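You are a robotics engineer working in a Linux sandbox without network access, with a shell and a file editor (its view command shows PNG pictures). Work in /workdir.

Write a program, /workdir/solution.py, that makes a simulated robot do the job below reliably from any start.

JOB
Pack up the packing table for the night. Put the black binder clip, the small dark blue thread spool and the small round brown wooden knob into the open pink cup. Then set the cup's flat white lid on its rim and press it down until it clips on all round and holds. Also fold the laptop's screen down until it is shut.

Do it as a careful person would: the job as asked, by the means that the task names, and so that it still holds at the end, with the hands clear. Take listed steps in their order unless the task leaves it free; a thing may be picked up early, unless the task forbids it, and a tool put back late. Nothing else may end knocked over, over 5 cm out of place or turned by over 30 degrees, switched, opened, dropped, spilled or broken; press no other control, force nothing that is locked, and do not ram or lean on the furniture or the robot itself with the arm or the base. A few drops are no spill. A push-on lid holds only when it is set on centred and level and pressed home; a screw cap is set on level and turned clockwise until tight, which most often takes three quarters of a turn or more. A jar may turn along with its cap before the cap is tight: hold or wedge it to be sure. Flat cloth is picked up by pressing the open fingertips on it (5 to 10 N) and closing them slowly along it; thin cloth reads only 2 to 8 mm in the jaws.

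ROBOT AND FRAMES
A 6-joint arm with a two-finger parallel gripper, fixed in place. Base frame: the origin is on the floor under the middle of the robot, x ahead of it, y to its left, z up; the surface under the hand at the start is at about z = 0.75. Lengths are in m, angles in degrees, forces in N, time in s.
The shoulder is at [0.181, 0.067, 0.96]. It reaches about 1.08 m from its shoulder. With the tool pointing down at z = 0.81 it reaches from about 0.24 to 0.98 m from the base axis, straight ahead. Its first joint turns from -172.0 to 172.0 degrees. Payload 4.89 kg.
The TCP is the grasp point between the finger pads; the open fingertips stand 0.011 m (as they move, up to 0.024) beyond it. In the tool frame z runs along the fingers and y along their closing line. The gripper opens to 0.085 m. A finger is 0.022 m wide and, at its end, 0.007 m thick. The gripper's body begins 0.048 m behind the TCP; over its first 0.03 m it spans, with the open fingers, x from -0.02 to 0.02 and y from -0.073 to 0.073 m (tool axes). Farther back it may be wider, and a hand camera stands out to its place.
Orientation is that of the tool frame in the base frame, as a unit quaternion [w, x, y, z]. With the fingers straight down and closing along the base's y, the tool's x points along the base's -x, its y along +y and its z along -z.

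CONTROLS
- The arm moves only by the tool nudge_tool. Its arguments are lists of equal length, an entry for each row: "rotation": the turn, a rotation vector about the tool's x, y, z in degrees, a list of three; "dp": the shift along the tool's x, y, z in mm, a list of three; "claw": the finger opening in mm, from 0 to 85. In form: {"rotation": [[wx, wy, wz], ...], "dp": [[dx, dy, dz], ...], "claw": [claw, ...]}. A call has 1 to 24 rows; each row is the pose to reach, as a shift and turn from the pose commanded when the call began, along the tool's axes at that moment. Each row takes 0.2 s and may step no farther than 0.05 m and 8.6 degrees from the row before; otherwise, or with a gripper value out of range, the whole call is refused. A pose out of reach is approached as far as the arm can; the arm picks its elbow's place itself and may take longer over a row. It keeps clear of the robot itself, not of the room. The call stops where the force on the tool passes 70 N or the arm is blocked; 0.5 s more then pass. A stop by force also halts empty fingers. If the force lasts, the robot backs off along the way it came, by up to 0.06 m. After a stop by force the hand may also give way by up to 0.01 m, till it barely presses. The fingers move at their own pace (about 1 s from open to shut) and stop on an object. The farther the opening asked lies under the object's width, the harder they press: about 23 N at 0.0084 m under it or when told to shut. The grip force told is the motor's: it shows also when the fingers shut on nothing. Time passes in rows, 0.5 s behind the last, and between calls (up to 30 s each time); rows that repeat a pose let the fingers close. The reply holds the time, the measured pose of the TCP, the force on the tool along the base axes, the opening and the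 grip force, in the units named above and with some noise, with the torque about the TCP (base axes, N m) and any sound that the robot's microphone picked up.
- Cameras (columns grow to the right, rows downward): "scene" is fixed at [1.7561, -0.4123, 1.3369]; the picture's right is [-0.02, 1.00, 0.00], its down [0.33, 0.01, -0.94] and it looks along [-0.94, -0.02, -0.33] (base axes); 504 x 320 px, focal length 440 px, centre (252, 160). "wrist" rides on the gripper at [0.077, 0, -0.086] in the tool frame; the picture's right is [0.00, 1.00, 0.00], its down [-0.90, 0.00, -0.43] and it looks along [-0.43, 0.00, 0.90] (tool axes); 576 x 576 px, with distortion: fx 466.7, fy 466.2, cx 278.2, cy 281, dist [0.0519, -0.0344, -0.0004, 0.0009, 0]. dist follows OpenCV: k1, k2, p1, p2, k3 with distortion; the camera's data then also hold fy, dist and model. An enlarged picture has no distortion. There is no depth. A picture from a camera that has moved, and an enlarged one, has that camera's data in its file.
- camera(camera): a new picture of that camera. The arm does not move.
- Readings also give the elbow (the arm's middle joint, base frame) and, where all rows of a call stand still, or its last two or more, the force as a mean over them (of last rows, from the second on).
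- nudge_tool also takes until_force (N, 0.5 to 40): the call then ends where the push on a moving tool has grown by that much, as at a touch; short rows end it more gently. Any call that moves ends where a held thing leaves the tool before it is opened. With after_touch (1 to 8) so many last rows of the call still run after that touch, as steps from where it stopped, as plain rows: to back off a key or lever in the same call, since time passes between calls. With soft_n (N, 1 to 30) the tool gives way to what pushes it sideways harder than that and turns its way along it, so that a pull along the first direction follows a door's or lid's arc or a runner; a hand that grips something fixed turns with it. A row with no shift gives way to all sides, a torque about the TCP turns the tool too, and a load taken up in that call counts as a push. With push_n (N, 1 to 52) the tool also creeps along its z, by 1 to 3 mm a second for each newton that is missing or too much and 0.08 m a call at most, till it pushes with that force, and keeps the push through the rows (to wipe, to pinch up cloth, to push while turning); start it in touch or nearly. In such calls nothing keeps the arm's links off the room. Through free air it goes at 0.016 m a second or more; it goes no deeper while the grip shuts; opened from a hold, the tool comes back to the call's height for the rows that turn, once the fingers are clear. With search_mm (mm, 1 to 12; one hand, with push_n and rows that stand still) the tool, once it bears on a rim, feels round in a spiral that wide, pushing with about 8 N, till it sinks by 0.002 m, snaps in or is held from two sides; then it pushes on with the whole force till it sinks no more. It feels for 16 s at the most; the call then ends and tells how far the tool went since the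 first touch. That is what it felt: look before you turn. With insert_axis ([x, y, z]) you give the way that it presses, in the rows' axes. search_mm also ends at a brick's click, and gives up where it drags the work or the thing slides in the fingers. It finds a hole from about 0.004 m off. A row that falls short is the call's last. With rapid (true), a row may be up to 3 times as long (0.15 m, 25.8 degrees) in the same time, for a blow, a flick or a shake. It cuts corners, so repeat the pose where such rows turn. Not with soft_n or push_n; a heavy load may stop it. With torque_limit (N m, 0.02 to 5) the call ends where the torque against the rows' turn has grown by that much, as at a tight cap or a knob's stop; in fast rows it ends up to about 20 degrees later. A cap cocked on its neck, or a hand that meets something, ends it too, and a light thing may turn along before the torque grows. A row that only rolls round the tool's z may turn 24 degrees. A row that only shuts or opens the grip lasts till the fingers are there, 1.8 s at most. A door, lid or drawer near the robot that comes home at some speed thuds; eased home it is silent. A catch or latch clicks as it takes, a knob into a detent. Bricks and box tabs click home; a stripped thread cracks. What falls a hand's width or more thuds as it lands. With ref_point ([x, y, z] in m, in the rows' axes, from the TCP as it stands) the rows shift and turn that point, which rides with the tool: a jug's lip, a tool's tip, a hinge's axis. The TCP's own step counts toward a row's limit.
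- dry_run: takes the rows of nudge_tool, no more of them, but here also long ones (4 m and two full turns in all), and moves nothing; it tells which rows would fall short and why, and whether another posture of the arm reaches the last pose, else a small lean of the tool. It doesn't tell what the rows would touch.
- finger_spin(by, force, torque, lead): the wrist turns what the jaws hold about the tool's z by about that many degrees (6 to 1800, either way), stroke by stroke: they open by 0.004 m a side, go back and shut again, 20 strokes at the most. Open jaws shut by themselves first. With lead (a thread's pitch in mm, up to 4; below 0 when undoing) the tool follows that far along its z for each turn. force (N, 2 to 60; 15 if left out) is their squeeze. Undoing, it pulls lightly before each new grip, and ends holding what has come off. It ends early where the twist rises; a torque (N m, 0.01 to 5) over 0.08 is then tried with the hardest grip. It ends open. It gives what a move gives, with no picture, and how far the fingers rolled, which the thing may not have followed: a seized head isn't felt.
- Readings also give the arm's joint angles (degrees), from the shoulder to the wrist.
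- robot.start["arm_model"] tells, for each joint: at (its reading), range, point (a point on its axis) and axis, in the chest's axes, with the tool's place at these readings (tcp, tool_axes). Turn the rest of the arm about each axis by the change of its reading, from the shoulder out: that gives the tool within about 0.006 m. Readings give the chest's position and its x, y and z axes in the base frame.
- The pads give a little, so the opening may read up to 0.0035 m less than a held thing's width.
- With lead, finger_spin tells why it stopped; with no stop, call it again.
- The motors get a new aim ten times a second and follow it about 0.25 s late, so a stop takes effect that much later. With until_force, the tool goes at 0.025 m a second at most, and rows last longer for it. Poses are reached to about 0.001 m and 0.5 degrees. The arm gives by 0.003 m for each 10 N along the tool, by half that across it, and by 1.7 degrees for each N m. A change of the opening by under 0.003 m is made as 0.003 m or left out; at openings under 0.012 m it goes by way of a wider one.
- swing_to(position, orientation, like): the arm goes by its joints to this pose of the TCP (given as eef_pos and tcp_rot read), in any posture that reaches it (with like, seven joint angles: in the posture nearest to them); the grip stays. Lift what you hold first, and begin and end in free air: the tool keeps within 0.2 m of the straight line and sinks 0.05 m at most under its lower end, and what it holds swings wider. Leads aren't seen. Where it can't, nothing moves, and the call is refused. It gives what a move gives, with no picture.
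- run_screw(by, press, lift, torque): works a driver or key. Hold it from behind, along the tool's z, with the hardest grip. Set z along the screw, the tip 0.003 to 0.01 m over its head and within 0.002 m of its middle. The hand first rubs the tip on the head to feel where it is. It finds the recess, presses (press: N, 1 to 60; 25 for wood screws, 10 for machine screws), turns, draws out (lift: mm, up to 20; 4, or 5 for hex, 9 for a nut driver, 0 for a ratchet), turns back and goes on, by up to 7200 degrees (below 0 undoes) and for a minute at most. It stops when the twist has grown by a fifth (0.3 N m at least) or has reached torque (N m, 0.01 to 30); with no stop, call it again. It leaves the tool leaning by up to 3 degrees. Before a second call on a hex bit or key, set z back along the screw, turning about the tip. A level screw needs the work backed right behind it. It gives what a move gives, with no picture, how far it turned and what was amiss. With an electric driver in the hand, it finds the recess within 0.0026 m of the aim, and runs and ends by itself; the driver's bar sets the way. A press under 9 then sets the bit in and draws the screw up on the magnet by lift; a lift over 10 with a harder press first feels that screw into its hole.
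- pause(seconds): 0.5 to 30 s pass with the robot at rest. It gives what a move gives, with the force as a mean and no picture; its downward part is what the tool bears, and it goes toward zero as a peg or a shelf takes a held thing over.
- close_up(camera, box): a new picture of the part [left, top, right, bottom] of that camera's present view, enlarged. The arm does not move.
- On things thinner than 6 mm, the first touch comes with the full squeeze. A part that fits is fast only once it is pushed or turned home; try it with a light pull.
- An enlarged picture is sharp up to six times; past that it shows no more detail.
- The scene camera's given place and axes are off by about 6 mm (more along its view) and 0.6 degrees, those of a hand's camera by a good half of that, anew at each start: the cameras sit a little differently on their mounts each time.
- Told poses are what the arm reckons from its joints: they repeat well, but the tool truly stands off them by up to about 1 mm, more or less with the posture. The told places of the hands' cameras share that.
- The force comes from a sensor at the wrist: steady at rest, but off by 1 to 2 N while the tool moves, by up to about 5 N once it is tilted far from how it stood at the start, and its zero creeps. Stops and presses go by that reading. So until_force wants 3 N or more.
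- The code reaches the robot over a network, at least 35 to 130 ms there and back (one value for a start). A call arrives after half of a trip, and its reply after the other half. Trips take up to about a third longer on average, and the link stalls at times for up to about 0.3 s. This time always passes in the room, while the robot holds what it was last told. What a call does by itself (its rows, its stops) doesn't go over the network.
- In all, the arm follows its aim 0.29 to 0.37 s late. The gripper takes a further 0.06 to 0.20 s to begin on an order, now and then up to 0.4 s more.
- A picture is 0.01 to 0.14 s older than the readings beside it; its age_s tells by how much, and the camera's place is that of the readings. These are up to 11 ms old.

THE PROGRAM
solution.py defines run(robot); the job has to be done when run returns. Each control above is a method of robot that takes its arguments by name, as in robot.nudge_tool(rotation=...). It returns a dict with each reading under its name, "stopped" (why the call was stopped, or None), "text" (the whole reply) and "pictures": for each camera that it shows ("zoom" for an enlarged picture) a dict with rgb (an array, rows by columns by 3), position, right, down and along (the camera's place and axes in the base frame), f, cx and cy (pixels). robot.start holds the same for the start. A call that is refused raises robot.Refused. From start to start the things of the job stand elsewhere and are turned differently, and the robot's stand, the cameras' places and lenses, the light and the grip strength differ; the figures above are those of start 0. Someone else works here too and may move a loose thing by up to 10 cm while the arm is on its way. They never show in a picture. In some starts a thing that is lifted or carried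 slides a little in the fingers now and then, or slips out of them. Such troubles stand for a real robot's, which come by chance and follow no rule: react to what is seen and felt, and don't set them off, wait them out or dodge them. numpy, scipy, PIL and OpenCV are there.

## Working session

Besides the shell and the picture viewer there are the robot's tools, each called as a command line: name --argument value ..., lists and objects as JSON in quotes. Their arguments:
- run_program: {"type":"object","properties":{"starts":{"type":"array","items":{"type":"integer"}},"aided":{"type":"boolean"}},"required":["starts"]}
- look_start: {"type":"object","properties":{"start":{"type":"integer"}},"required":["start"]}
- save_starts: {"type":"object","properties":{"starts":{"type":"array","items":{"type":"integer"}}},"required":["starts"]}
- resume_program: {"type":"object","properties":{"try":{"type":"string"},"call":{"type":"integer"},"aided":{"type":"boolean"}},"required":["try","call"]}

Start 0 reads:
time: 0.0
eef_pos: [0.4186, -0.3672, 1.1141]
tcp_rot: [0.0, 0.0, 1.0, 0.0]
force: [0.0, 0.0, 0.0]
ft_torque: [0.0, 0.0, 0.0]
width: 0.0853
finger_force: 0.0
joint angles: [-60.8, 0.6, 0.0, 93.7, 94.3, 90.0, -60.8]
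elbow: [0.0682, -0.0, 1.3849]
chest position: [-0.0, 0.0002, 0.9601]
chest axes: [[1.0, 0.0, 0.0], [0.0, 1.0, 0.0], [0.0, 0.0, 1.0]]
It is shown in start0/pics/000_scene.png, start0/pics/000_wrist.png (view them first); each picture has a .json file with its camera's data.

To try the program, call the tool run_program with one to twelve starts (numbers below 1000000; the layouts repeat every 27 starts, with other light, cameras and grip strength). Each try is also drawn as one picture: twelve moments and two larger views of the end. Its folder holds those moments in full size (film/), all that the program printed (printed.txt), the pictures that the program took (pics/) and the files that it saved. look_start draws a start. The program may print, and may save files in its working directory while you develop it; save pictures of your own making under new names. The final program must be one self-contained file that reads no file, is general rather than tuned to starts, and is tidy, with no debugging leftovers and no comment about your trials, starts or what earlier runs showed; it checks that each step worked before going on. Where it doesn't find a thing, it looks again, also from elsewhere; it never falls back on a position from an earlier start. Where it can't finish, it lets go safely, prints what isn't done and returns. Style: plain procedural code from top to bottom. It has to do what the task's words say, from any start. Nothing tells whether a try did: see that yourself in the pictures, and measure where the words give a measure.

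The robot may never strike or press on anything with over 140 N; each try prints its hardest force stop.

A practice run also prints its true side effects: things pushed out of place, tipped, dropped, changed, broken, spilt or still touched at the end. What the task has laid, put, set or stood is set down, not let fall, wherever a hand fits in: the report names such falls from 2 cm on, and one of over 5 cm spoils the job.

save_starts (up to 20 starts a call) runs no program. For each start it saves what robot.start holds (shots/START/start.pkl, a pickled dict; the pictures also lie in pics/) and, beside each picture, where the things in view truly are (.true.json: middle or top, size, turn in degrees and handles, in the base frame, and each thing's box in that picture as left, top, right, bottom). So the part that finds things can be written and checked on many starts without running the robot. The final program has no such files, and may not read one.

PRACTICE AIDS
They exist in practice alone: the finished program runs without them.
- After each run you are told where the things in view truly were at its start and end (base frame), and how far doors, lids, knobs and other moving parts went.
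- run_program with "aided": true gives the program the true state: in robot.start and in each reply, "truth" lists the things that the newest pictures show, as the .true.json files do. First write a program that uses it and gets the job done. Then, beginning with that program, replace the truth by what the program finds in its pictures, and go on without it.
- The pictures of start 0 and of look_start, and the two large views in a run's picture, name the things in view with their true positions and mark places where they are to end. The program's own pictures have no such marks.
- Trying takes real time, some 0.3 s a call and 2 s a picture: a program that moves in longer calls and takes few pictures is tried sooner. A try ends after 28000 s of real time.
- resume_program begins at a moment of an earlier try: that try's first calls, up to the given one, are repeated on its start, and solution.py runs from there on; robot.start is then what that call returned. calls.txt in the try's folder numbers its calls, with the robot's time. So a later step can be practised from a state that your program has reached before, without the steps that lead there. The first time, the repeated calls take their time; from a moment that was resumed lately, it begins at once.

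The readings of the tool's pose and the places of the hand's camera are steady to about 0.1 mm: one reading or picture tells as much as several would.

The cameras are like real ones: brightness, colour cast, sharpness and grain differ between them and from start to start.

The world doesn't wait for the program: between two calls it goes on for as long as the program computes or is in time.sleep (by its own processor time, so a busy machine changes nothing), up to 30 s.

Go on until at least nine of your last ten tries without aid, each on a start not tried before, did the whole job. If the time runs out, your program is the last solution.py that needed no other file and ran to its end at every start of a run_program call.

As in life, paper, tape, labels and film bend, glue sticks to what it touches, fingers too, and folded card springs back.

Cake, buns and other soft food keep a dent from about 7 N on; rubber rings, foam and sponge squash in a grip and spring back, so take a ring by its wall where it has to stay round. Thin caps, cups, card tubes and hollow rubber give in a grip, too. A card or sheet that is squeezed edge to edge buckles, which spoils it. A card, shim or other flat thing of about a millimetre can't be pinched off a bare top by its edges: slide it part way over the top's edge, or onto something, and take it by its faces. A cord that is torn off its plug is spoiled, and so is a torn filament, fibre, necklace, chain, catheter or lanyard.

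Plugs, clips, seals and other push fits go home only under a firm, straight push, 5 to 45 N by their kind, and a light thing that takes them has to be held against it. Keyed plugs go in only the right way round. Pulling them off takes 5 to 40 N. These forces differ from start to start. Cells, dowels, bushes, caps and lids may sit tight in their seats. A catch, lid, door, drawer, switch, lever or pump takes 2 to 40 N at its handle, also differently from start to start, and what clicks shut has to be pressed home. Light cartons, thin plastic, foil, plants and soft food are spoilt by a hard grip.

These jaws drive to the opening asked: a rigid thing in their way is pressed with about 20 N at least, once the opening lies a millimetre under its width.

```bash
cd /workdir && ls -laR . | head -50 && cat start0/pics/*.json && python3 -c "import cv2, scipy, numpy; print(cv2.__version__, scipy.__version__, numpy.__version__)"; nproc; free -g; pip list 2>/dev/null
```

```text
.:
total 16
drwxr-xr-x  4 agent agent 4096 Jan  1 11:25 .
drwxr-xr-x 22 root  root  4096 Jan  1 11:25 ..
drwxr-xr-x  2 agent agent 4096 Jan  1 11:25 pics
drwxr-xr-x  3 agent agent 4096 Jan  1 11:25 start0

./pics:
total 8
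drwxr-xr-x 2 agent agent 4096 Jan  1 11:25 .
drwxr-xr-x 4 agent agent 4096 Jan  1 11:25 ..

./start0:
total 12
drwxr-xr-x 3 agent agent 4096 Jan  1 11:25 .
drwxr-xr-x 4 agent agent 4096 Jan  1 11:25 ..
drwxr-xr-x 2 agent agent 4096 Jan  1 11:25 pics

./start0/pics:
total 604
drwxr-xr-x 2 agent agent   4096 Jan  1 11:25 .
drwxr-xr-x 3 agent agent   4096 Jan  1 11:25 ..
-rw-r--r-- 1 agent agent    198 Jan  1  1970 000_scene.json
-rw-r--r-- 1 agent agent 275607 Jan  1  1970 000_scene.png
-rw-r--r-- 1 agent agent    273 Jan  1  1970 000_wrist.json
-rw-r--r-- 1 agent agent 319884 Jan  1  1970 000_wrist.png
{"position": [1.7561, -0.4123, 1.3369], "right": [-0.0246, 0.9997, 0.0], "down": [0.3326, 0.0082, -0.943], "along": [-0.9427, -0.0232, -0.3327], "f": 439.6, "cx": 252.0, "cy": 160.0, "age_s": 0.069}{"position": [0.3437, -0.3677, 1.2009], "right": [0.0004, 1.0, 0.0002], "down": [0.902, -0.0004, 0.4317], "along": [0.4317, 0.0001, -0.902], "f": 466.7, "cx": 278.2, "cy": 281.0, "fy": 466.2, "dist": [0.0519, -0.0344, -0.0004, 0.0009, 0], "model": "radial", "age_s": 0.046}4.12.0 1.16.1 2.3.5
2
               total        used        free      shared  buff/cache   available
Mem:               3           0           3           0           0           3
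Swap:              0           0           0
```

View /workdir/start0/pics/000_scene.png

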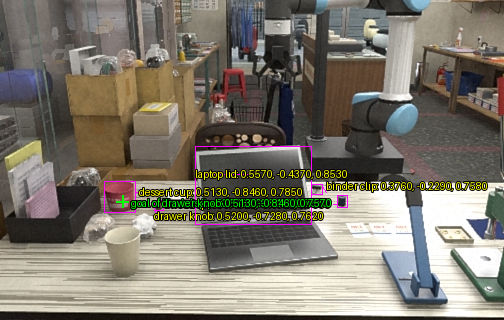

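View /workdir/start0/pics/000_wrist.png

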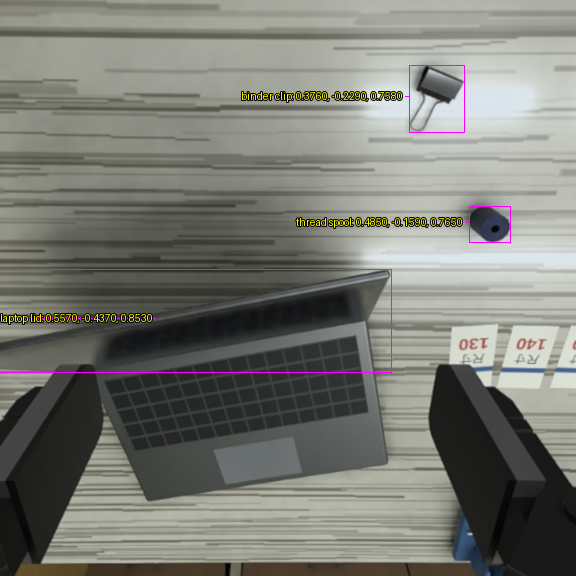

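save_starts --starts '[0,1,2,3,4,5,6,7,8,9,10,11,12,13,14,15]'

```text
shots/0: start.pkl, pics/000_scene.true.json, pics/000_wrist.true.json
shots/1: start.pkl, pics/000_scene.true.json, pics/000_wrist.true.json
shots/2: start.pkl, pics/000_scene.true.json, pics/000_wrist.true.json
shots/3: start.pkl, pics/000_scene.true.json, pics/000_wrist.true.json
shots/4: start.pkl, pics/000_scene.true.json, pics/000_wrist.true.json
shots/5: start.pkl, pics/000_scene.true.json, pics/000_wrist.true.json
shots/6: start.pkl, pics/000_scene.true.json, pics/000_wrist.true.json
shots/7: start.pkl, pics/000_scene.true.json, pics/000_wrist.true.json
shots/8: start.pkl, pics/000_scene.true.json, pics/000_wrist.true.json
shots/9: start.pkl, pics/000_scene.true.json, pics/000_wrist.true.json
shots/10: start.pkl, pics/000_scene.true.json, pics/000_wrist.true.json
shots/11: start.pkl, pics/000_scene.true.json, pics/000_wrist.true.json
shots/12: start.pkl, pics/000_scene.true.json, pics/000_wrist.true.json
shots/13: start.pkl, pics/000_scene.true.json, pics/000_wrist.true.json
shots/14: start.pkl, pics/000_scene.true.json, pics/000_wrist.true.json
shots/15: start.pkl, pics/000_scene.true.json, pics/000_wrist.true.json
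```

```bash
cd /workdir && ls -R shots/0; cat shots/0/pics/*.true.json; python3 -c "
import pickle
d=pickle.load(open('shots/0/start.pkl','rb'))
for k,v in d.items():
    if k=='pictures':
        for c,p in v.items(): print(c,{a:(b if a!='rgb' else b.shape) for a,b in p.items()})
    else: print(k,repr(v))
"
```

```text
shots/0:
pics
start.pkl

shots/0/pics:
000_scene.json
000_scene.png
000_scene.true.json
000_wrist.json
000_wrist.png
000_wrist.true.json
{"time_s": 0.0, "things": [{"name": "binder clip", "centre": [0.376, -0.229, 0.758], "size": [0.032, 0.053, 0.017], "yaw": -110.0, "tilt": 0, "foot_top_z": [0.75, 0.767], "box": [311, 184, 322, 194]}, {"name": "dessert cup", "centre": [0.513, -0.846, 0.785], "size": [0.09, 0.09, 0.069], "yaw": 92.0, "tilt": 0, "foot_top_z": [0.75, 0.819], "box": [104, 181, 135, 212]}, {"name": "thread spool", "centre": [0.485, -0.159, 0.765], "size": [0.027, 0.027, 0.03], "yaw": 65.0, "tilt": 0, "foot_top_z": [0.75, 0.78], "box": [337, 195, 347, 207]}, {"name": "drawer knob", "centre": [0.52, -0.728, 0.762], "size": [0.028, 0.028, 0.024], "yaw": 84.0, "tilt": 0, "foot_top_z": [0.75, 0.774], "box": [154, 200, 163, 210]}, {"name": "laptop lid", "centre": [0.557, -0.437, 0.853], "handles": [[0.493, -0.45, 0.936]], "moves": "turns", "axis": [0.21, -0.98, 0.0], "pivot": [0.624, -0.422, 0.767], "now": 128.0, "shut_open": [0.0, 135.0], "box": [195, 146, 311, 224]}]}{"time_s": 0.0, "things": [{"name": "binder clip", "centre": [0.376, -0.229, 0.758], "size": [0.032, 0.053, 0.017], "yaw": -110.0, "tilt": 0, "foot_top_z": [0.75, 0.767], "box": [409, 65, 464, 132]}, {"name": "dessert cup", "centre": [0.513, -0.846, 0.785], "size": [0.09, 0.09, 0.069], "yaw": 92.0, "tilt": 0, "foot_top_z": [0.75, 0.819]}, {"name": "thread spool", "centre": [0.485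, -0.159, 0.765], "size": [0.027, 0.027, 0.03], "yaw": 65.0, "tilt": 0, "foot_top_z": [0.75, 0.78], "box": [469, 206, 510, 242]}, {"name": "drawer knob", "centre": [0.52, -0.728, 0.762], "size": [0.028, 0.028, 0.024], "yaw": 84.0, "tilt": 0, "foot_top_z": [0.75, 0.774]}, {"name": "laptop lid", "centre": [0.557, -0.437, 0.853], "handles": [[0.493, -0.45, 0.936]], "moves": "turns", "axis": [0.21, -0.98, 0.0], "pivot": [0.624, -0.422, 0.767], "now": 128.0, "shut_open": [0.0, 135.0], "box": [-20, 269, 391, 372]}]}stopped None
text 'time: 0.0\neef_pos: [0.4186, -0.3672, 1.1141]\ntcp_rot: [0.0, 0.0, 1.0, 0.0]\nforce: [0.0, 0.0, 0.0]\nft_torque: [0.0, 0.0, 0.0]\nwidth: 0.0853\nfinger_force: 0.0\njoint angles: [-60.8, 0.6, 0.0, 93.7, 94.3, 90.0, -60.8]\nelbow: [0.0682, -0.0, 1.3849]\nchest position: [-0.0, 0.0002, 0.9601]\nchest axes: [[1.0, 0.0, 0.0], [0.0, 1.0, 0.0], [0.0, 0.0, 1.0]]'
time 0.0
eef_pos [0.4186, -0.3672, 1.1141]
tcp_rot [0.0, 0.0, 1.0, 0.0]
force [0.0, 0.0, 0.0]
ft_torque [0.0, 0.0, 0.0]
width 0.0853
finger_force 0.0
joint angles [-60.8, 0.6, 0.0, 93.7, 94.3, 90.0, -60.8]
elbow [0.0682, -0.0, 1.3849]
chest position [-0.0, 0.0002, 0.9601]
chest axes [[1.0, 0.0, 0.0], [0.0, 1.0, 0.0], [0.0, 0.0, 1.0]]
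scene {'position': array([ 1.7561, -0.4123,  1.3369]), 'right': array([-0.0246,  0.9997,  0.    ]), 'down': array([ 0.3326,  0.0082, -0.943 ]), 'along': array([-0.9427, -0.0232, -0.3327]), 'f': 439.6, 'cx': 252.0, 'cy': 160.0, 'age_s': 0.069, 'rgb': (320, 504, 3)}
wrist {'position': array([ 0.3437, -0.3677,  1.2009]), 'right': array([4.e-04, 1.e+00, 2.e-04]), 'down': array([ 9.020e-01, -4.000e-04,  4.317e-01]), 'along': array([ 4.317e-01,  1.000e-04, -9.020e-01]), 'f': 466.7, 'cx': 278.2, 'cy': 281.0, 'fy': 466.2, 'dist': array([ 0.0519, -0.0344, -0.0004,  0.0009,  0.    ]), 'model': 'radial', 'age_s': 0.046, 'rgb': (576, 576, 3)}
arm_model {'at': [-60.83, 0.57, 0.0, 93.66, 94.27, 89.98, -60.85], 'range': [[-170.0, 170.0], [-95.0, 112.0], [0.0, 0.0], [2.0, 164.0], [-66.0, 273.0], [-170.0, 170.0], [-175.0, 175.0]], 'point': [[0.06, 0.0, 0.0], [0.1805, 0.0673, 0.0], [0.1805, 0.0673, 0.0], [0.0682, -0.0003, 0.425], [0.2587, -0.3416, 0.3961], [0.3696, -0.2797, 0.3961], [0.4184, -0.3671, 0.2962]], 'axis': [[0.0, 0.0, 1.0], [0.8731, 0.4875, 0.0], [0.0, 0.0, 0.0], [0.8731, 0.4875, 0.0], [-0.8731, -0.4875, 0.0], [-0.4875, 0.8731, -0.0007], [0.0006, -0.0004, -1.0]], 'slides': [False, False, False, False, False, False, False], 'tcp': [0.4185, -0.3671, 0.1541], 'tool_axes': [[-1.0, -0.0003, -0.0006], [-0.0003, 1.0, -0.0004], [0.0006, -0.0004, -1.0]]}
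```

```bash
cd /workdir && cat > show.py <<'E'
import pickle,json,numpy as np,cv2,sys
for s in range(16):
    d=pickle.load(open(f'shots/{s}/start.pkl','rb'))
    t=json.load(open(f'shots/{s}/pics/000_scene.true.json'))
    print(s,d['eef_pos'],d['tcp_rot'],d['chest position'],d['joint angles'],d['pictures']['scene']['position'],d['pictures']['scene']['along'],d['pictures']['scene']['f'],d['pictures']['scene']['rgb'].shape,d['pictures']['wrist']['f'],d['pictures']['wrist']['rgb'].shape)
    for x in t['things']:
        print('    ',{k:v for k,v in x.items()})
E
python3 show.py
python3 -c "
import cv2,numpy as np
for k in range(2):
  ims=[cv2.imread(f'shots/{s}/pics/000_scene.png') for s in range(8*k,8*k+8)]
  ims=[cv2.resize(i,None,fx=1.7,fy=1.7,interpolation=cv2.INTER_CUBIC) for i in ims]
  cv2.imwrite(f'm{k}.png',np.vstack([np.hstack(ims[i:i+2]) for i in range(0,8,2)]))
ims=[cv2.resize(cv2.imread(f'shots/{s}/pics/000_wrist.png'),(450,450)) for s in range(16)]
cv2.imwrite(f'mw.png',np.vstack([np.hstack(ims[i:i+4]) for i in range(0,16,4)]))
"
```

```text
0 [0.4186, -0.3672, 1.1141] [0.0, 0.0, 1.0, 0.0] [-0.0, 0.0002, 0.9601] [-60.8, 0.6, 0.0, 93.7, 94.3, 90.0, -60.8] [ 1.7561 -0.4123  1.3369] [-0.9427 -0.0232 -0.3327] 439.6 (320, 504, 3) 466.7 (576, 576, 3)
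     {'name': 'binder clip', 'centre': [0.376, -0.229, 0.758], 'size': [0.032, 0.053, 0.017], 'yaw': -110.0, 'tilt': 0, 'foot_top_z': [0.75, 0.767], 'box': [311, 184, 322, 194]}
     {'name': 'dessert cup', 'centre': [0.513, -0.846, 0.785], 'size': [0.09, 0.09, 0.069], 'yaw': 92.0, 'tilt': 0, 'foot_top_z': [0.75, 0.819], 'box': [104, 181, 135, 212]}
     {'name': 'thread spool', 'centre': [0.485, -0.159, 0.765], 'size': [0.027, 0.027, 0.03], 'yaw': 65.0, 'tilt': 0, 'foot_top_z': [0.75, 0.78], 'box': [337, 195, 347, 207]}
     {'name': 'drawer knob', 'centre': [0.52, -0.728, 0.762], 'size': [0.028, 0.028, 0.024], 'yaw': 84.0, 'tilt': 0, 'foot_top_z': [0.75, 0.774], 'box': [154, 200, 163, 210]}
     {'name': 'laptop lid', 'centre': [0.557, -0.437, 0.853], 'handles': [[0.493, -0.45, 0.936]], 'moves': 'turns', 'axis': [0.21, -0.98, 0.0], 'pivot': [0.624, -0.422, 0.767], 'now': 128.0, 'shut_open': [0.0, 135.0], 'box': [195, 146, 311, 224]}
1 [0.2957, -0.4001, 1.1277] [0.0, 0.0, 1.0, 0.0] [0.0, 0.0001, 0.9601] [-76.2, -6.4, 0.0, 98.3, 91.9, 90.0, -76.2] [-0.3806 -0.661   1.3322] [ 0.8768  0.1501 -0.4568] 439.6 (320, 504, 3) 466.7 (576, 576, 3)
     {'name': 'binder clip', 'centre': [0.504, -0.077, 0.758], 'size': [0.032, 0.053, 0.017], 'yaw': -174.0, 'tilt': 0, 'foot_top_z': [0.75, 0.767], 'box': [71, 184, 94, 196]}
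     {'name': 'dessert cup', 'centre': [0.532, -0.802, 0.785], 'size': [0.09, 0.09, 0.069], 'yaw': 97.0, 'tilt': 0, 'foot_top_z': [0.75, 0.819], 'box': [357, 178, 398, 222]}
     {'name': 'thread spool', 'centre': [0.476, -0.469, 0.765], 'size': [0.027, 0.027, 0.03], 'yaw': -106.0, 'tilt': 0, 'foot_top_z': [0.75, 0.78], 'box': [226, 199, 237, 216]}
     {'name': 'drawer knob', 'centre': [0.324, -0.892, 0.762], 'size': [0.028, 0.028, 0.024], 'yaw': 29.0, 'tilt': 0, 'foot_top_z': [0.75, 0.774], 'box': [424, 263, 440, 280]}
     {'name': 'laptop lid', 'centre': [0.557, -0.487, 0.853], 'handles': [[0.493, -0.5, 0.936]], 'moves': 'turns', 'axis': [0.21, -0.98, 0.0], 'pivot': [0.624, -0.472, 0.767], 'now': 128.0, 'shut_open': [0.0, 135.0], 'box': [173, 137, 317, 179]}
2 [0.1694, -0.5213, 1.1899] [0.0, 0.0, 1.0, 0.0] [-0.0001, -0.0, 0.9601] [-92.7, 3.5, 0.0, 79.5, 83.0, 90.0, -92.7] [-0.7428 -0.5372  1.4516] [ 0.9182  0.0431 -0.3937] 439.6 (320, 504, 3) 466.7 (576, 576, 3)
     {'name': 'binder clip', 'centre': [0.416, -0.094, 0.758], 'size': [0.032, 0.053, 0.017], 'yaw': 0.0, 'tilt': 0, 'foot_top_z': [0.75, 0.767], 'box': [118, 216, 137, 226]}
     {'name': 'dessert cup', 'centre': [0.475, -0.823, 0.785], 'size': [0.09, 0.09, 0.069], 'yaw': 38.0, 'tilt': 0, 'foot_top_z': [0.75, 0.819], 'box': [349, 192, 379, 224]}
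     {'name': 'thread spool', 'centre': [0.355, -0.22, 0.765], 'size': [0.027, 0.027, 0.03], 'yaw': -24.0, 'tilt': 0, 'foot_top_z': [0.75, 0.78], 'box': [157, 224, 167, 237]}
     {'name': 'drawer knob', 'centre': [0.378, -0.859, 0.762], 'size': [0.028, 0.028, 0.024], 'yaw': 25.0, 'tilt': 0, 'foot_top_z': [0.75, 0.774], 'box': [377, 226, 386, 237]}
     {'name': 'laptop lid', 'centre': [0.557, -0.437, 0.853], 'handles': [[0.493, -0.451, 0.936]], 'moves': 'turns', 'axis': [0.21, -0.98, 0.0], 'pivot': [0.624, -0.423, 0.767], 'now': 128.0, 'shut_open': [0.0, 135.0], 'box': [190, 155, 294, 194]}
3 [0.2459, -0.3826, 1.1001] [0.0, 0.0, 1.0, 0.0] [-0.0001, 0.0001, 0.96] [-82.5, -11.8, 0.0, 106.8, 95.0, 90.0, -82.5] [-0.3488 -0.8574  1.3521] [ 0.7319  0.4853 -0.4784] 371.9 (320, 504, 3) 466.7 (576, 576, 3)
     {'name': 'binder clip', 'centre': [0.334, -0.012, 0.758], 'size': [0.032, 0.053, 0.017], 'yaw': 109.0, 'tilt': 0, 'foot_top_z': [0.75, 0.767], 'box': [146, 160, 160, 173]}
     {'name': 'dessert cup', 'centre': [0.554, -0.788, 0.785], 'size': [0.09, 0.09, 0.069], 'yaw': 178.0, 'tilt': 0, 'foot_top_z': [0.75, 0.819], 'box': [405, 184, 446, 225]}
     {'name': 'thread spool', 'centre': [0.451, -0.464, 0.765], 'size': [0.027, 0.027, 0.03], 'yaw': -95.0, 'tilt': 0, 'foot_top_z': [0.75, 0.78], 'box': [288, 184, 298, 198]}
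     {'name': 'drawer knob', 'centre': [0.407, -0.875, 0.762], 'size': [0.028, 0.028, 0.024], 'yaw': 166.0, 'tilt': 0, 'foot_top_z': [0.75, 0.774], 'box': [441, 251, 456, 266]}
     {'name': 'laptop lid', 'centre': [0.557, -0.437, 0.853], 'handles': [[0.493, -0.45, 0.936]], 'moves': 'turns', 'axis': [0.21, -0.98, 0.0], 'pivot': [0.624, -0.422, 0.767], 'now': 128.0, 'shut_open': [0.0, 135.0], 'box': [245, 121, 360, 172]}
4 [0.3578, -0.4035, 1.1785] [0.0, 0.0, 1.0, 0.0] [0.0001, 0.0001, 0.96] [-69.0, -0.9, 0.0, 85.7, 84.8, 90.0, -69.0] [-0.6035 -0.8574  1.4267] [ 0.857   0.3386 -0.3885] 439.6 (320, 504, 3) 466.7 (576, 576, 3)
     {'name': 'binder clip', 'centre': [0.484, -0.171, 0.758], 'size': [0.032, 0.053, 0.017], 'yaw': 46.0, 'tilt': 0, 'foot_top_z': [0.75, 0.767], 'box': [165, 195, 183, 205]}
     {'name': 'dessert cup', 'centre': [0.557, -0.838, 0.785], 'size': [0.09, 0.09, 0.069], 'yaw': 92.0, 'tilt': 0, 'foot_top_z': [0.75, 0.819], 'box': [376, 203, 410, 239]}
     {'name': 'thread spool', 'centre': [0.367, -0.462, 0.765], 'size': [0.027, 0.027, 0.03], 'yaw': -61.0, 'tilt': 0, 'foot_top_z': [0.75, 0.78], 'box': [239, 228, 248, 243]}
     {'name': 'drawer knob', 'centre': [0.538, -0.715, 0.762], 'size': [0.028, 0.028, 0.024], 'yaw': -150.0, 'tilt': 0, 'foot_top_z': [0.75, 0.774], 'box': [341, 218, 351, 229]}
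     {'name': 'laptop lid', 'centre': [0.557, -0.487, 0.853], 'handles': [[0.493, -0.501, 0.936]], 'moves': 'turns', 'axis': [0.21, -0.98, 0.0], 'pivot': [0.624, -0.473, 0.767], 'now': 128.0, 'shut_open': [0.0, 135.0], 'box': [217, 159, 330, 200]}
5 [0.3125, -0.4653, 1.1372] [0.0, 0.0, 1.0, 0.0] [0.0, -0.0001, 0.9601] [-76.2, 2.7, 0.0, 88.1, 90.8, 90.0, -76.1] [-0.5562 -0.71    1.4536] [ 0.8457  0.2656 -0.4629] 439.6 (320, 504, 3) 466.7 (576, 576, 3)
     {'name': 'binder clip', 'centre': [0.586, -0.116, 0.758], 'size': [0.032, 0.053, 0.017], 'yaw': 108.0, 'tilt': 0, 'foot_top_z': [0.75, 0.767], 'box': [177, 162, 188, 173]}
     {'name': 'dessert cup', 'centre': [0.462, -0.759, 0.785], 'size': [0.09, 0.09, 0.069], 'yaw': 164.0, 'tilt': 0, 'foot_top_z': [0.75, 0.819], 'box': [367, 194, 404, 233]}
     {'name': 'thread spool', 'centre': [0.436, -0.421, 0.765], 'size': [0.027, 0.027, 0.03], 'yaw': 84.0, 'tilt': 0, 'foot_top_z': [0.75, 0.78], 'box': [254, 198, 263, 212]}
     {'name': 'drawer knob', 'centre': [0.352, -0.624, 0.762], 'size': [0.028, 0.028, 0.024], 'yaw': 171.0, 'tilt': 0, 'foot_top_z': [0.75, 0.774], 'box': [321, 230, 331, 243]}
     {'name': 'laptop lid', 'centre': [0.607, -0.387, 0.853], 'handles': [[0.543, -0.4, 0.936]], 'moves': 'turns', 'axis': [0.21, -0.98, 0.0], 'pivot': [0.674, -0.372, 0.767], 'now': 128.0, 'shut_open': [0.0, 135.0], 'box': [207, 131, 319, 166]}
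     {'name': 'lid', 'centre': [0.47, -0.63, 0.755], 'size': [0.098, 0.098, 0.01], 'yaw': 180.0, 'tilt': 0, 'foot_top_z': [0.75, 0.759], 'box': [317, 203, 352, 225]}
6 [0.5139, -0.3292, 1.1452] [0.0, 0.0, 1.0, 0.0] [0.0002, -0.0001, 0.9599] [-49.8, 7.1, 0.0, 82.1, 89.2, 90.0, -49.8] [ 1.5387 -0.2221  1.0999] [-0.9819 -0.0914 -0.1656] 439.6 (320, 504, 3) 466.7 (576, 576, 3)
     {'name': 'binder clip', 'centre': [0.342, 0.047, 0.758], 'size': [0.032, 0.053, 0.017], 'yaw': -93.0, 'tilt': 0, 'foot_top_z': [0.75, 0.767], 'box': [386, 203, 399, 214]}
     {'name': 'dessert cup', 'centre': [0.521, -0.749, 0.785], 'size': [0.09, 0.09, 0.069], 'yaw': 19.0, 'tilt': 0, 'foot_top_z': [0.75, 0.819], 'box': [62, 193, 101, 228]}
     {'name': 'thread spool', 'centre': [0.503, -0.094, 0.765], 'size': [0.027, 0.027, 0.03], 'yaw': -170.0, 'tilt': 0, 'foot_top_z': [0.75, 0.78], 'box': [342, 216, 354, 231]}
     {'name': 'drawer knob', 'centre': [0.405, -0.74, 0.762], 'size': [0.028, 0.028, 0.024], 'yaw': 149.0, 'tilt': 0, 'foot_top_z': [0.75, 0.774], 'box': [101, 202, 112, 213]}
     {'name': 'laptop lid', 'centre': [0.557, -0.387, 0.853], 'handles': [[0.493, -0.401, 0.936]], 'moves': 'turns', 'axis': [0.21, -0.98, 0.0], 'pivot': [0.624, -0.373, 0.767], 'now': 128.0, 'shut_open': [0.0, 135.0], 'box': [151, 149, 296, 238]}
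     {'name': 'laptop', 'centre': [0.73, -0.35, 0.757], 'size': [0.32, 0.22, 0.014], 'yaw': 102.0, 'tilt': 0, 'foot_top_z': [0.75, 0.764], 'box': [137, 235, 322, 292]}
7 [0.4068, -0.4345, 1.0935] [0.0, 0.0, 1.0, 0.001] [-0.0002, 0.0001, 0.9601] [-65.4, 6.8, 0.0, 90.0, 96.8, 90.0, -65.4] [-0.3754 -0.7881  1.2982] [ 0.7632  0.4823 -0.4301] 358.0 (320, 504, 3) 466.7 (576, 576, 3)
     {'name': 'binder clip', 'centre': [0.362, 0.127, 0.758], 'size': [0.032, 0.053, 0.017], 'yaw': 42.0, 'tilt': 0, 'foot_top_z': [0.75, 0.767], 'box': [137, 156, 153, 164]}
     {'name': 'dessert cup', 'centre': [0.407, -0.767, 0.785], 'size': [0.09, 0.09, 0.069], 'yaw': 25.0, 'tilt': 0, 'foot_top_z': [0.75, 0.819], 'box': [405, 211, 451, 257]}
     {'name': 'thread spool', 'centre': [0.451, -0.231, 0.765], 'size': [0.027, 0.027, 0.03], 'yaw': 141.0, 'tilt': 0, 'foot_top_z': [0.75, 0.78], 'box': [240, 169, 249, 181]}
     {'name': 'drawer knob', 'centre': [0.342, -0.622, 0.762], 'size': [0.028, 0.028, 0.024], 'yaw': -78.0, 'tilt': 0, 'foot_top_z': [0.75, 0.774], 'box': [348, 229, 360, 243]}
     {'name': 'laptop lid', 'centre': [0.557, -0.387, 0.853], 'handles': [[0.493, -0.4, 0.936]], 'moves': 'turns', 'axis': [0.21, -0.98, 0.0], 'pivot': [0.624, -0.372, 0.767], 'now': 128.0, 'shut_open': [0.0, 135.0], 'box': [250, 123, 361, 174]}
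     {'name': 'lid', 'centre': [0.42, -0.63, 0.755], 'size': [0.098, 0.098, 0.01], 'yaw': 180.0, 'tilt': 0, 'foot_top_z': [0.75, 0.759], 'box': [347, 212, 386, 236]}
8 [0.2635, -0.395, 1.1244] [0.0, 0.0, 1.0, 0.0] [-0.0003, -0.0001, 0.96] [-80.3, -9.2, 0.0, 101.1, 91.9, 90.0, -80.3] [ 1.8514 -0.2506  1.4776] [-0.9218 -0.0423 -0.3852] 439.6 (320, 504, 3) 466.7 (576, 576, 3)
     {'name': 'binder clip', 'centre': [0.427, 0.085, 0.758], 'size': [0.032, 0.053, 0.017], 'yaw': -22.0, 'tilt': 0, 'foot_top_z': [0.75, 0.767], 'box': [358, 188, 374, 197]}
     {'name': 'dessert cup', 'centre': [0.495, -0.801, 0.785], 'size': [0.09, 0.09, 0.069], 'yaw': -74.0, 'tilt': 0, 'foot_top_z': [0.75, 0.819], 'box': [101, 175, 128, 203]}
     {'name': 'thread spool', 'centre': [0.543, -0.216, 0.765], 'size': [0.027, 0.027, 0.03], 'yaw': 167.0, 'tilt': 0, 'foot_top_z': [0.75, 0.78], 'box': [279, 199, 287, 211]}
     {'name': 'drawer knob', 'centre': [0.511, -0.682, 0.762], 'size': [0.028, 0.028, 0.024], 'yaw': 99.0, 'tilt': 0, 'foot_top_z': [0.75, 0.774], 'box': [144, 194, 152, 203]}
     {'name': 'laptop lid', 'centre': [0.557, -0.437, 0.853], 'handles': [[0.493, -0.45, 0.936]], 'moves': 'turns', 'axis': [0.21, -0.98, 0.0], 'pivot': [0.624, -0.422, 0.767], 'now': 128.0, 'shut_open': [0.0, 135.0], 'box': [165, 148, 267, 219]}
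9 [0.0765, -0.4416, 1.1915] [0.001, 0.001, 1.0, 0.0] [-0.0, 0.0, 0.9599] [-105.5, -9.1, 0.0, 91.2, 82.1, 89.9, -105.5] [ 1.3915 -0.254   1.248 ] [-0.9365 -0.0842 -0.3405] 408.5 (320, 504, 3) 466.7 (576, 576, 3)
     {'name': 'binder clip', 'centre': [0.386, -0.005, 0.758], 'size': [0.032, 0.053, 0.017], 'yaw': -20.0, 'tilt': 0, 'foot_top_z': [0.75, 0.767], 'box': [371, 202, 393, 213]}
     {'name': 'dessert cup', 'centre': [0.544, -0.718, 0.785], 'size': [0.09, 0.09, 0.069], 'yaw': -111.0, 'tilt': 0, 'foot_top_z': [0.75, 0.819], 'box': [76, 195, 116, 235]}
     {'name': 'thread spool', 'centre': [0.485, -0.126, 0.765], 'size': [0.027, 0.027, 0.03], 'yaw': -94.0, 'tilt': 0, 'foot_top_z': [0.75, 0.78], 'box': [335, 214, 347, 230]}
     {'name': 'drawer knob', 'centre': [0.31, -0.677, 0.762], 'size': [0.028, 0.028, 0.024], 'yaw': 135.0, 'tilt': 0, 'foot_top_z': [0.75, 0.774], 'box': [142, 182, 151, 192]}
     {'name': 'laptop lid', 'centre': [0.557, -0.387, 0.853], 'handles': [[0.493, -0.401, 0.936]], 'moves': 'turns', 'axis': [0.21, -0.98, 0.0], 'pivot': [0.624, -0.373, 0.767], 'now': 128.0, 'shut_open': [0.0, 135.0], 'box': [159, 151, 305, 250]}
     {'name': 'tape packet', 'centre': [-0.04, -0.8, 0.947], 'size': [0.154, 0.086, 0.014], 'yaw': 172.0, 'tilt': 0, 'foot_top_z': [0.94, 0.954], 'box': [121, 96, 161, 107]}
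10 [0.3914, -0.2524, 1.1238] [0.0, 0.0, 1.0, 0.0] [0.0001, 0.0, 0.9602] [-56.1, -13.2, 0.0, 104.4, 91.2, 90.0, -56.0] [-0.6936 -0.5948  1.2264] [ 0.9569  0.146  -0.251 ] 439.6 (320, 504, 3) 466.7 (576, 576, 3)
     {'name': 'binder clip', 'centre': [0.47, -0.113, 0.758], 'size': [0.032, 0.053, 0.017], 'yaw': -150.0, 'tilt': 0, 'foot_top_z': [0.75, 0.767], 'box': [142, 206, 161, 215]}
     {'name': 'dessert cup', 'centre': [0.585, -0.743, 0.785], 'size': [0.09, 0.09, 0.069], 'yaw': -174.0, 'tilt': 0, 'foot_top_z': [0.75, 0.819], 'box': [353, 183, 384, 214]}
     {'name': 'thread spool', 'centre': [0.532, -0.256, 0.765], 'size': [0.027, 0.027, 0.03], 'yaw': -20.0, 'tilt': 0, 'foot_top_z': [0.75, 0.78], 'box': [199, 196, 209, 208]}
     {'name': 'drawer knob', 'centre': [0.41, -0.725, 0.762], 'size': [0.028, 0.028, 0.024], 'yaw': 57.0, 'tilt': 0, 'foot_top_z': [0.75, 0.774], 'box': [361, 222, 372, 234]}
     {'name': 'laptop lid', 'centre': [0.607, -0.387, 0.853], 'handles': [[0.543, -0.4, 0.936]], 'moves': 'turns', 'axis': [0.21, -0.98, 0.0], 'pivot': [0.674, -0.372, 0.767], 'now': 128.0, 'shut_open': [0.0, 135.0], 'box': [196, 146, 306, 190]}
11 [0.2561, -0.5629, 1.1004] [0.001, 0.0, 1.0, 0.001] [0.0003, 0.0, 0.9602] [-83.8, 12.3, 0.0, 82.5, 94.7, 89.9, -83.8] [ 1.4149 -0.5755  1.2198] [-0.9251  0.1815 -0.3334] 439.6 (320, 504, 3) 466.7 (576, 576, 3)
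     {'name': 'binder clip', 'centre': [0.423, -0.044, 0.758], 'size': [0.032, 0.053, 0.017], 'yaw': -11.0, 'tilt': 0, 'foot_top_z': [0.75, 0.767], 'box': [364, 180, 385, 190]}
     {'name': 'dessert cup', 'centre': [0.528, -0.682, 0.785], 'size': [0.09, 0.09, 0.069], 'yaw': -178.0, 'tilt': 0, 'foot_top_z': [0.75, 0.819], 'box': [97, 190, 142, 236]}
     {'name': 'thread spool', 'centre': [0.509, -0.111, 0.765], 'size': [0.027, 0.027, 0.03], 'yaw': -80.0, 'tilt': 0, 'foot_top_z': [0.75, 0.78], 'box': [360, 190, 373, 206]}
     {'name': 'drawer knob', 'centre': [0.313, -0.658, 0.762], 'size': [0.028, 0.028, 0.024], 'yaw': 22.0, 'tilt': 0, 'foot_top_z': [0.75, 0.774], 'box': [132, 178, 143, 189]}
     {'name': 'laptop lid', 'centre': [0.557, -0.387, 0.853], 'handles': [[0.493, -0.4, 0.936]], 'moves': 'turns', 'axis': [0.21, -0.98, 0.0], 'pivot': [0.624, -0.372, 0.767], 'now': 128.0, 'shut_open': [0.0, 135.0], 'box': [177, 126, 338, 244]}
     {'name': 'lid', 'centre': [0.42, -0.63, 0.755], 'size': [0.098, 0.098, 0.01], 'yaw': 180.0, 'tilt': 0, 'foot_top_z': [0.75, 0.759], 'box': [141, 193, 169, 214]}
     {'name': 'tape packet', 'centre': [-0.04, -0.8, 0.947], 'size': [0.154, 0.086, 0.014], 'yaw': 172.0, 'tilt': 0, 'foot_top_z': [0.94, 0.954], 'box': [70, 83, 111, 95]}
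     {'name': 'vest box', 'centre': [-0.04, -0.798, 0.897], 'size': [0.225, 0.14, 0.085], 'yaw': -179.0, 'tilt': 0, 'foot_top_z': [0.855, 0.94], 'box': [62, 84, 120, 127]}
12 [0.5333, -0.1732, 1.1271] [0.001, 0.001, 1.0, 0.0] [0.0001, 0.0, 0.9597] [-35.5, -0.9, 0.0, 93.2, 92.5, 89.9, -35.5] [-0.4694 -0.5132  1.3549] [ 0.8944  0.0448 -0.445 ] 362.7 (320, 504, 3) 466.7 (576, 576, 3)
     {'name': 'binder clip', 'centre': [0.411, -0.094, 0.758], 'size': [0.032, 0.053, 0.017], 'yaw': 87.0, 'tilt': 0, 'foot_top_z': [0.75, 0.767], 'box': [122, 200, 136, 214]}
     {'name': 'dessert cup', 'centre': [0.396, -0.89, 0.785], 'size': [0.09, 0.09, 0.069], 'yaw': -148.0, 'tilt': 0, 'foot_top_z': [0.75, 0.819], 'box': [389, 191, 425, 228]}
     {'name': 'thread spool', 'centre': [0.533, -0.146, 0.765], 'size': [0.027, 0.027, 0.03], 'yaw': -115.0, 'tilt': 0, 'foot_top_z': [0.75, 0.78], 'box': [152, 179, 161, 191]}
     {'name': 'drawer knob', 'centre': [0.276, -0.951, 0.762], 'size': [0.028, 0.028, 0.024], 'yaw': -123.0, 'tilt': 0, 'foot_top_z': [0.75, 0.774], 'box': [438, 239, 450, 252]}
     {'name': 'laptop lid', 'centre': [0.507, -0.487, 0.853], 'handles': [[0.443, -0.501, 0.936]], 'moves': 'turns', 'axis': [0.21, -0.98, 0.0], 'pivot': [0.574, -0.473, 0.767], 'now': 128.0, 'shut_open': [0.0, 135.0], 'box': [208, 146, 321, 185]}
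     {'name': 'snap press lever', 'centre': [0.751, 0.07, 1.1], 'handles': [[0.729, 0.07, 1.15]], 'moves': 'turns', 'axis': [0.0, -1.0, 0.0], 'pivot': [0.845, 0.07, 0.965], 'now': -0.0, 'shut_open': [0.0, 55.0], 'box': [87, 38, 119, 98]}
     {'name': 'swing tag', 'centre': [0.6, -0.19, 0.75], 'size': [0.05, 0.085, 0.0], 'yaw': -85.0, 'tilt': 0, 'foot_top_z': [0.75, 0.75], 'box': [166, 173, 184, 185]}
     {'name': 'tag punch lever', 'centre': [0.829, -0.12, 0.886], 'handles': [[0.783, -0.12, 0.937]], 'moves': 'turns', 'axis': [0.0, -1.0, 0.0], 'pivot': [0.91, -0.12, 0.796], 'now': -0.0, 'shut_open': [0.0, 48.0], 'box': [157, 104, 179, 135]}
     {'name': 'swing tag', 'centre': [0.6, -0.128, 0.75], 'size': [0.05, 0.085, 0.0], 'yaw': -91.0, 'tilt': 0, 'foot_top_z': [0.75, 0.75], 'box': [146, 172, 168, 185]}
     {'name': 'swing tag', 'centre': [0.6, -0.066, 0.75], 'size': [0.05, 0.085, 0.0], 'yaw': -92.0, 'tilt': 0, 'foot_top_z': [0.75, 0.75], 'box': [128, 172, 151, 185]}
     {'name': 'snap press ram', 'centre': [0.78, 0.07, 0.888], 'moves': 'slides', 'axis': [0.0, 0.0, -1.0], 'now': -0.0, 'shut_open': [0.0, 0.06], 'box': [109, 103, 120, 137]}
     {'name': 'snap stud', 'centre': [0.613, 0.043, 0.755], 'size': [0.013, 0.013, 0.005], 'yaw': 180.0, 'tilt': 0, 'foot_top_z': [0.753, 0.758]}
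     {'name': 'snap stud', 'centre': [0.647, 0.043, 0.755], 'size': [0.013, 0.013, 0.005], 'yaw': 180.0, 'tilt': 0, 'foot_top_z': [0.753, 0.758]}
13 [0.5359, -0.1733, 1.144] [0.0, 0.0, 1.0, 0.0] [-0.0001, 0.0, 0.96] [-35.4, -0.5, 0.0, 90.3, 89.8, 89.9, -35.4] [ 1.5391 -0.4439  1.3466] [-0.9051  0.043  -0.423 ] 439.6 (320, 504, 3) 466.7 (576, 576, 3)
     {'name': 'binder clip', 'centre': [0.52, -0.014, 0.758], 'size': [0.032, 0.053, 0.017], 'yaw': -137.0, 'tilt': 0, 'foot_top_z': [0.75, 0.767], 'box': [391, 188, 408, 202]}
     {'name': 'dessert cup', 'centre': [0.548, -0.83, 0.785], 'size': [0.09, 0.09, 0.069], 'yaw': -63.0, 'tilt': 0, 'foot_top_z': [0.75, 0.819], 'box': [65, 175, 104, 214]}
     {'name': 'thread spool', 'centre': [0.56, -0.178, 0.765], 'size': [0.027, 0.027, 0.03], 'yaw': 123.0, 'tilt': 0, 'foot_top_z': [0.75, 0.78], 'box': [335, 194, 347, 209]}
     {'name': 'drawer knob', 'centre': [0.392, -0.805, 0.762], 'size': [0.028, 0.028, 0.024], 'yaw': 9.0, 'tilt': 0, 'foot_top_z': [0.75, 0.774], 'box': [108, 170, 117, 180]}
     {'name': 'laptop lid', 'centre': [0.607, -0.437, 0.853], 'handles': [[0.543, -0.451, 0.936]], 'moves': 'turns', 'axis': [0.21, -0.98, 0.0], 'pivot': [0.674, -0.423, 0.767], 'now': 128.0, 'shut_open': [0.0, 135.0], 'box': [169, 132, 312, 235]}
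     {'name': 'swing tag', 'centre': [0.7, -0.14, 0.75], 'size': [0.05, 0.085, 0.0], 'yaw': -85.0, 'tilt': 0, 'foot_top_z': [0.75, 0.75], 'box': [354, 226, 387, 249]}
     {'name': 'swing tag', 'centre': [0.7, -0.078, 0.75], 'size': [0.05, 0.085, 0.0], 'yaw': -91.0, 'tilt': 0, 'foot_top_z': [0.75, 0.75], 'box': [381, 227, 413, 248]}
14 [0.4213, -0.3627, 1.1138] [0.0, 0.0, 1.0, 0.0] [0.0001, -0.0001, 0.9601] [-60.3, 0.4, 0.0, 93.9, 94.3, 90.0, -60.3] [ 1.5111 -0.4786  1.0936] [-0.9792  0.0921 -0.1809] 439.6 (320, 504, 3) 466.7 (576, 576, 3)
     {'name': 'binder clip', 'centre': [0.457, 0.053, 0.758], 'size': [0.032, 0.053, 0.017], 'yaw': -124.0, 'tilt': 0, 'foot_top_z': [0.75, 0.767], 'box': [408, 209, 422, 221]}
     {'name': 'dessert cup', 'centre': [0.457, -0.822, 0.785], 'size': [0.09, 0.09, 0.069], 'yaw': 112.0, 'tilt': 0, 'foot_top_z': [0.75, 0.819], 'box': [43, 195, 84, 233]}
     {'name': 'thread spool', 'centre': [0.314, -0.225, 0.765], 'size': [0.027, 0.027, 0.03], 'yaw': -42.0, 'tilt': 0, 'foot_top_z': [0.75, 0.78], 'box': [295, 194, 303, 207]}
     {'name': 'drawer knob', 'centre': [0.525, -0.678, 0.762], 'size': [0.028, 0.028, 0.024], 'yaw': 87.0, 'tilt': 0, 'foot_top_z': [0.75, 0.774], 'box': [115, 224, 128, 238]}
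     {'name': 'laptop lid', 'centre': [0.557, -0.437, 0.853], 'handles': [[0.493, -0.45, 0.936]], 'moves': 'turns', 'axis': [0.21, -0.98, 0.0], 'pivot': [0.624, -0.422, 0.767], 'now': 128.0, 'shut_open': [0.0, 135.0], 'box': [150, 148, 304, 248]}
15 [0.2395, -0.5378, 1.1087] [0.0, 0.0, 1.0, -0.001] [-0.0002, 0.0, 0.96] [-85.2, 8.1, 0.0, 86.3, 94.4, 90.0, -85.2] [ 1.7419 -0.753   1.3336] [-0.9186  0.257  -0.3001] 439.6 (320, 504, 3) 466.7 (576, 576, 3)
     {'name': 'binder clip', 'centre': [0.387, 0.045, 0.758], 'size': [0.032, 0.053, 0.017], 'yaw': -145.0, 'tilt': 0, 'foot_top_z': [0.75, 0.767], 'box': [356, 185, 367, 194]}
     {'name': 'dessert cup', 'centre': [0.435, -0.757, 0.785], 'size': [0.09, 0.09, 0.069], 'yaw': -81.0, 'tilt': 0, 'foot_top_z': [0.75, 0.819], 'box': [120, 196, 150, 227]}
     {'name': 'thread spool', 'centre': [0.509, -0.037, 0.765], 'size': [0.027, 0.027, 0.03], 'yaw': 164.0, 'tilt': 0, 'foot_top_z': [0.75, 0.78], 'box': [352, 197, 361, 208]}
     {'name': 'drawer knob', 'centre': [0.255, -0.796, 0.762], 'size': [0.028, 0.028, 0.024], 'yaw': 0.0, 'tilt': 0, 'foot_top_z': [0.75, 0.774], 'box': [120, 195, 128, 201]}
     {'name': 'laptop lid', 'centre': [0.507, -0.387, 0.853], 'handles': [[0.443, -0.4, 0.936]], 'moves': 'turns', 'axis': [0.21, -0.98, 0.0], 'pivot': [0.574, -0.372, 0.767], 'now': 128.0, 'shut_open': [0.0, 135.0], 'box': [201, 150, 311, 231]}
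     {'name': 'lid', 'centre': [0.37, -0.63, 0.755], 'size': [0.098, 0.098, 0.01], 'yaw': -180.0, 'tilt': 0, 'foot_top_z': [0.75, 0.759], 'box': [161, 202, 190, 216]}
```

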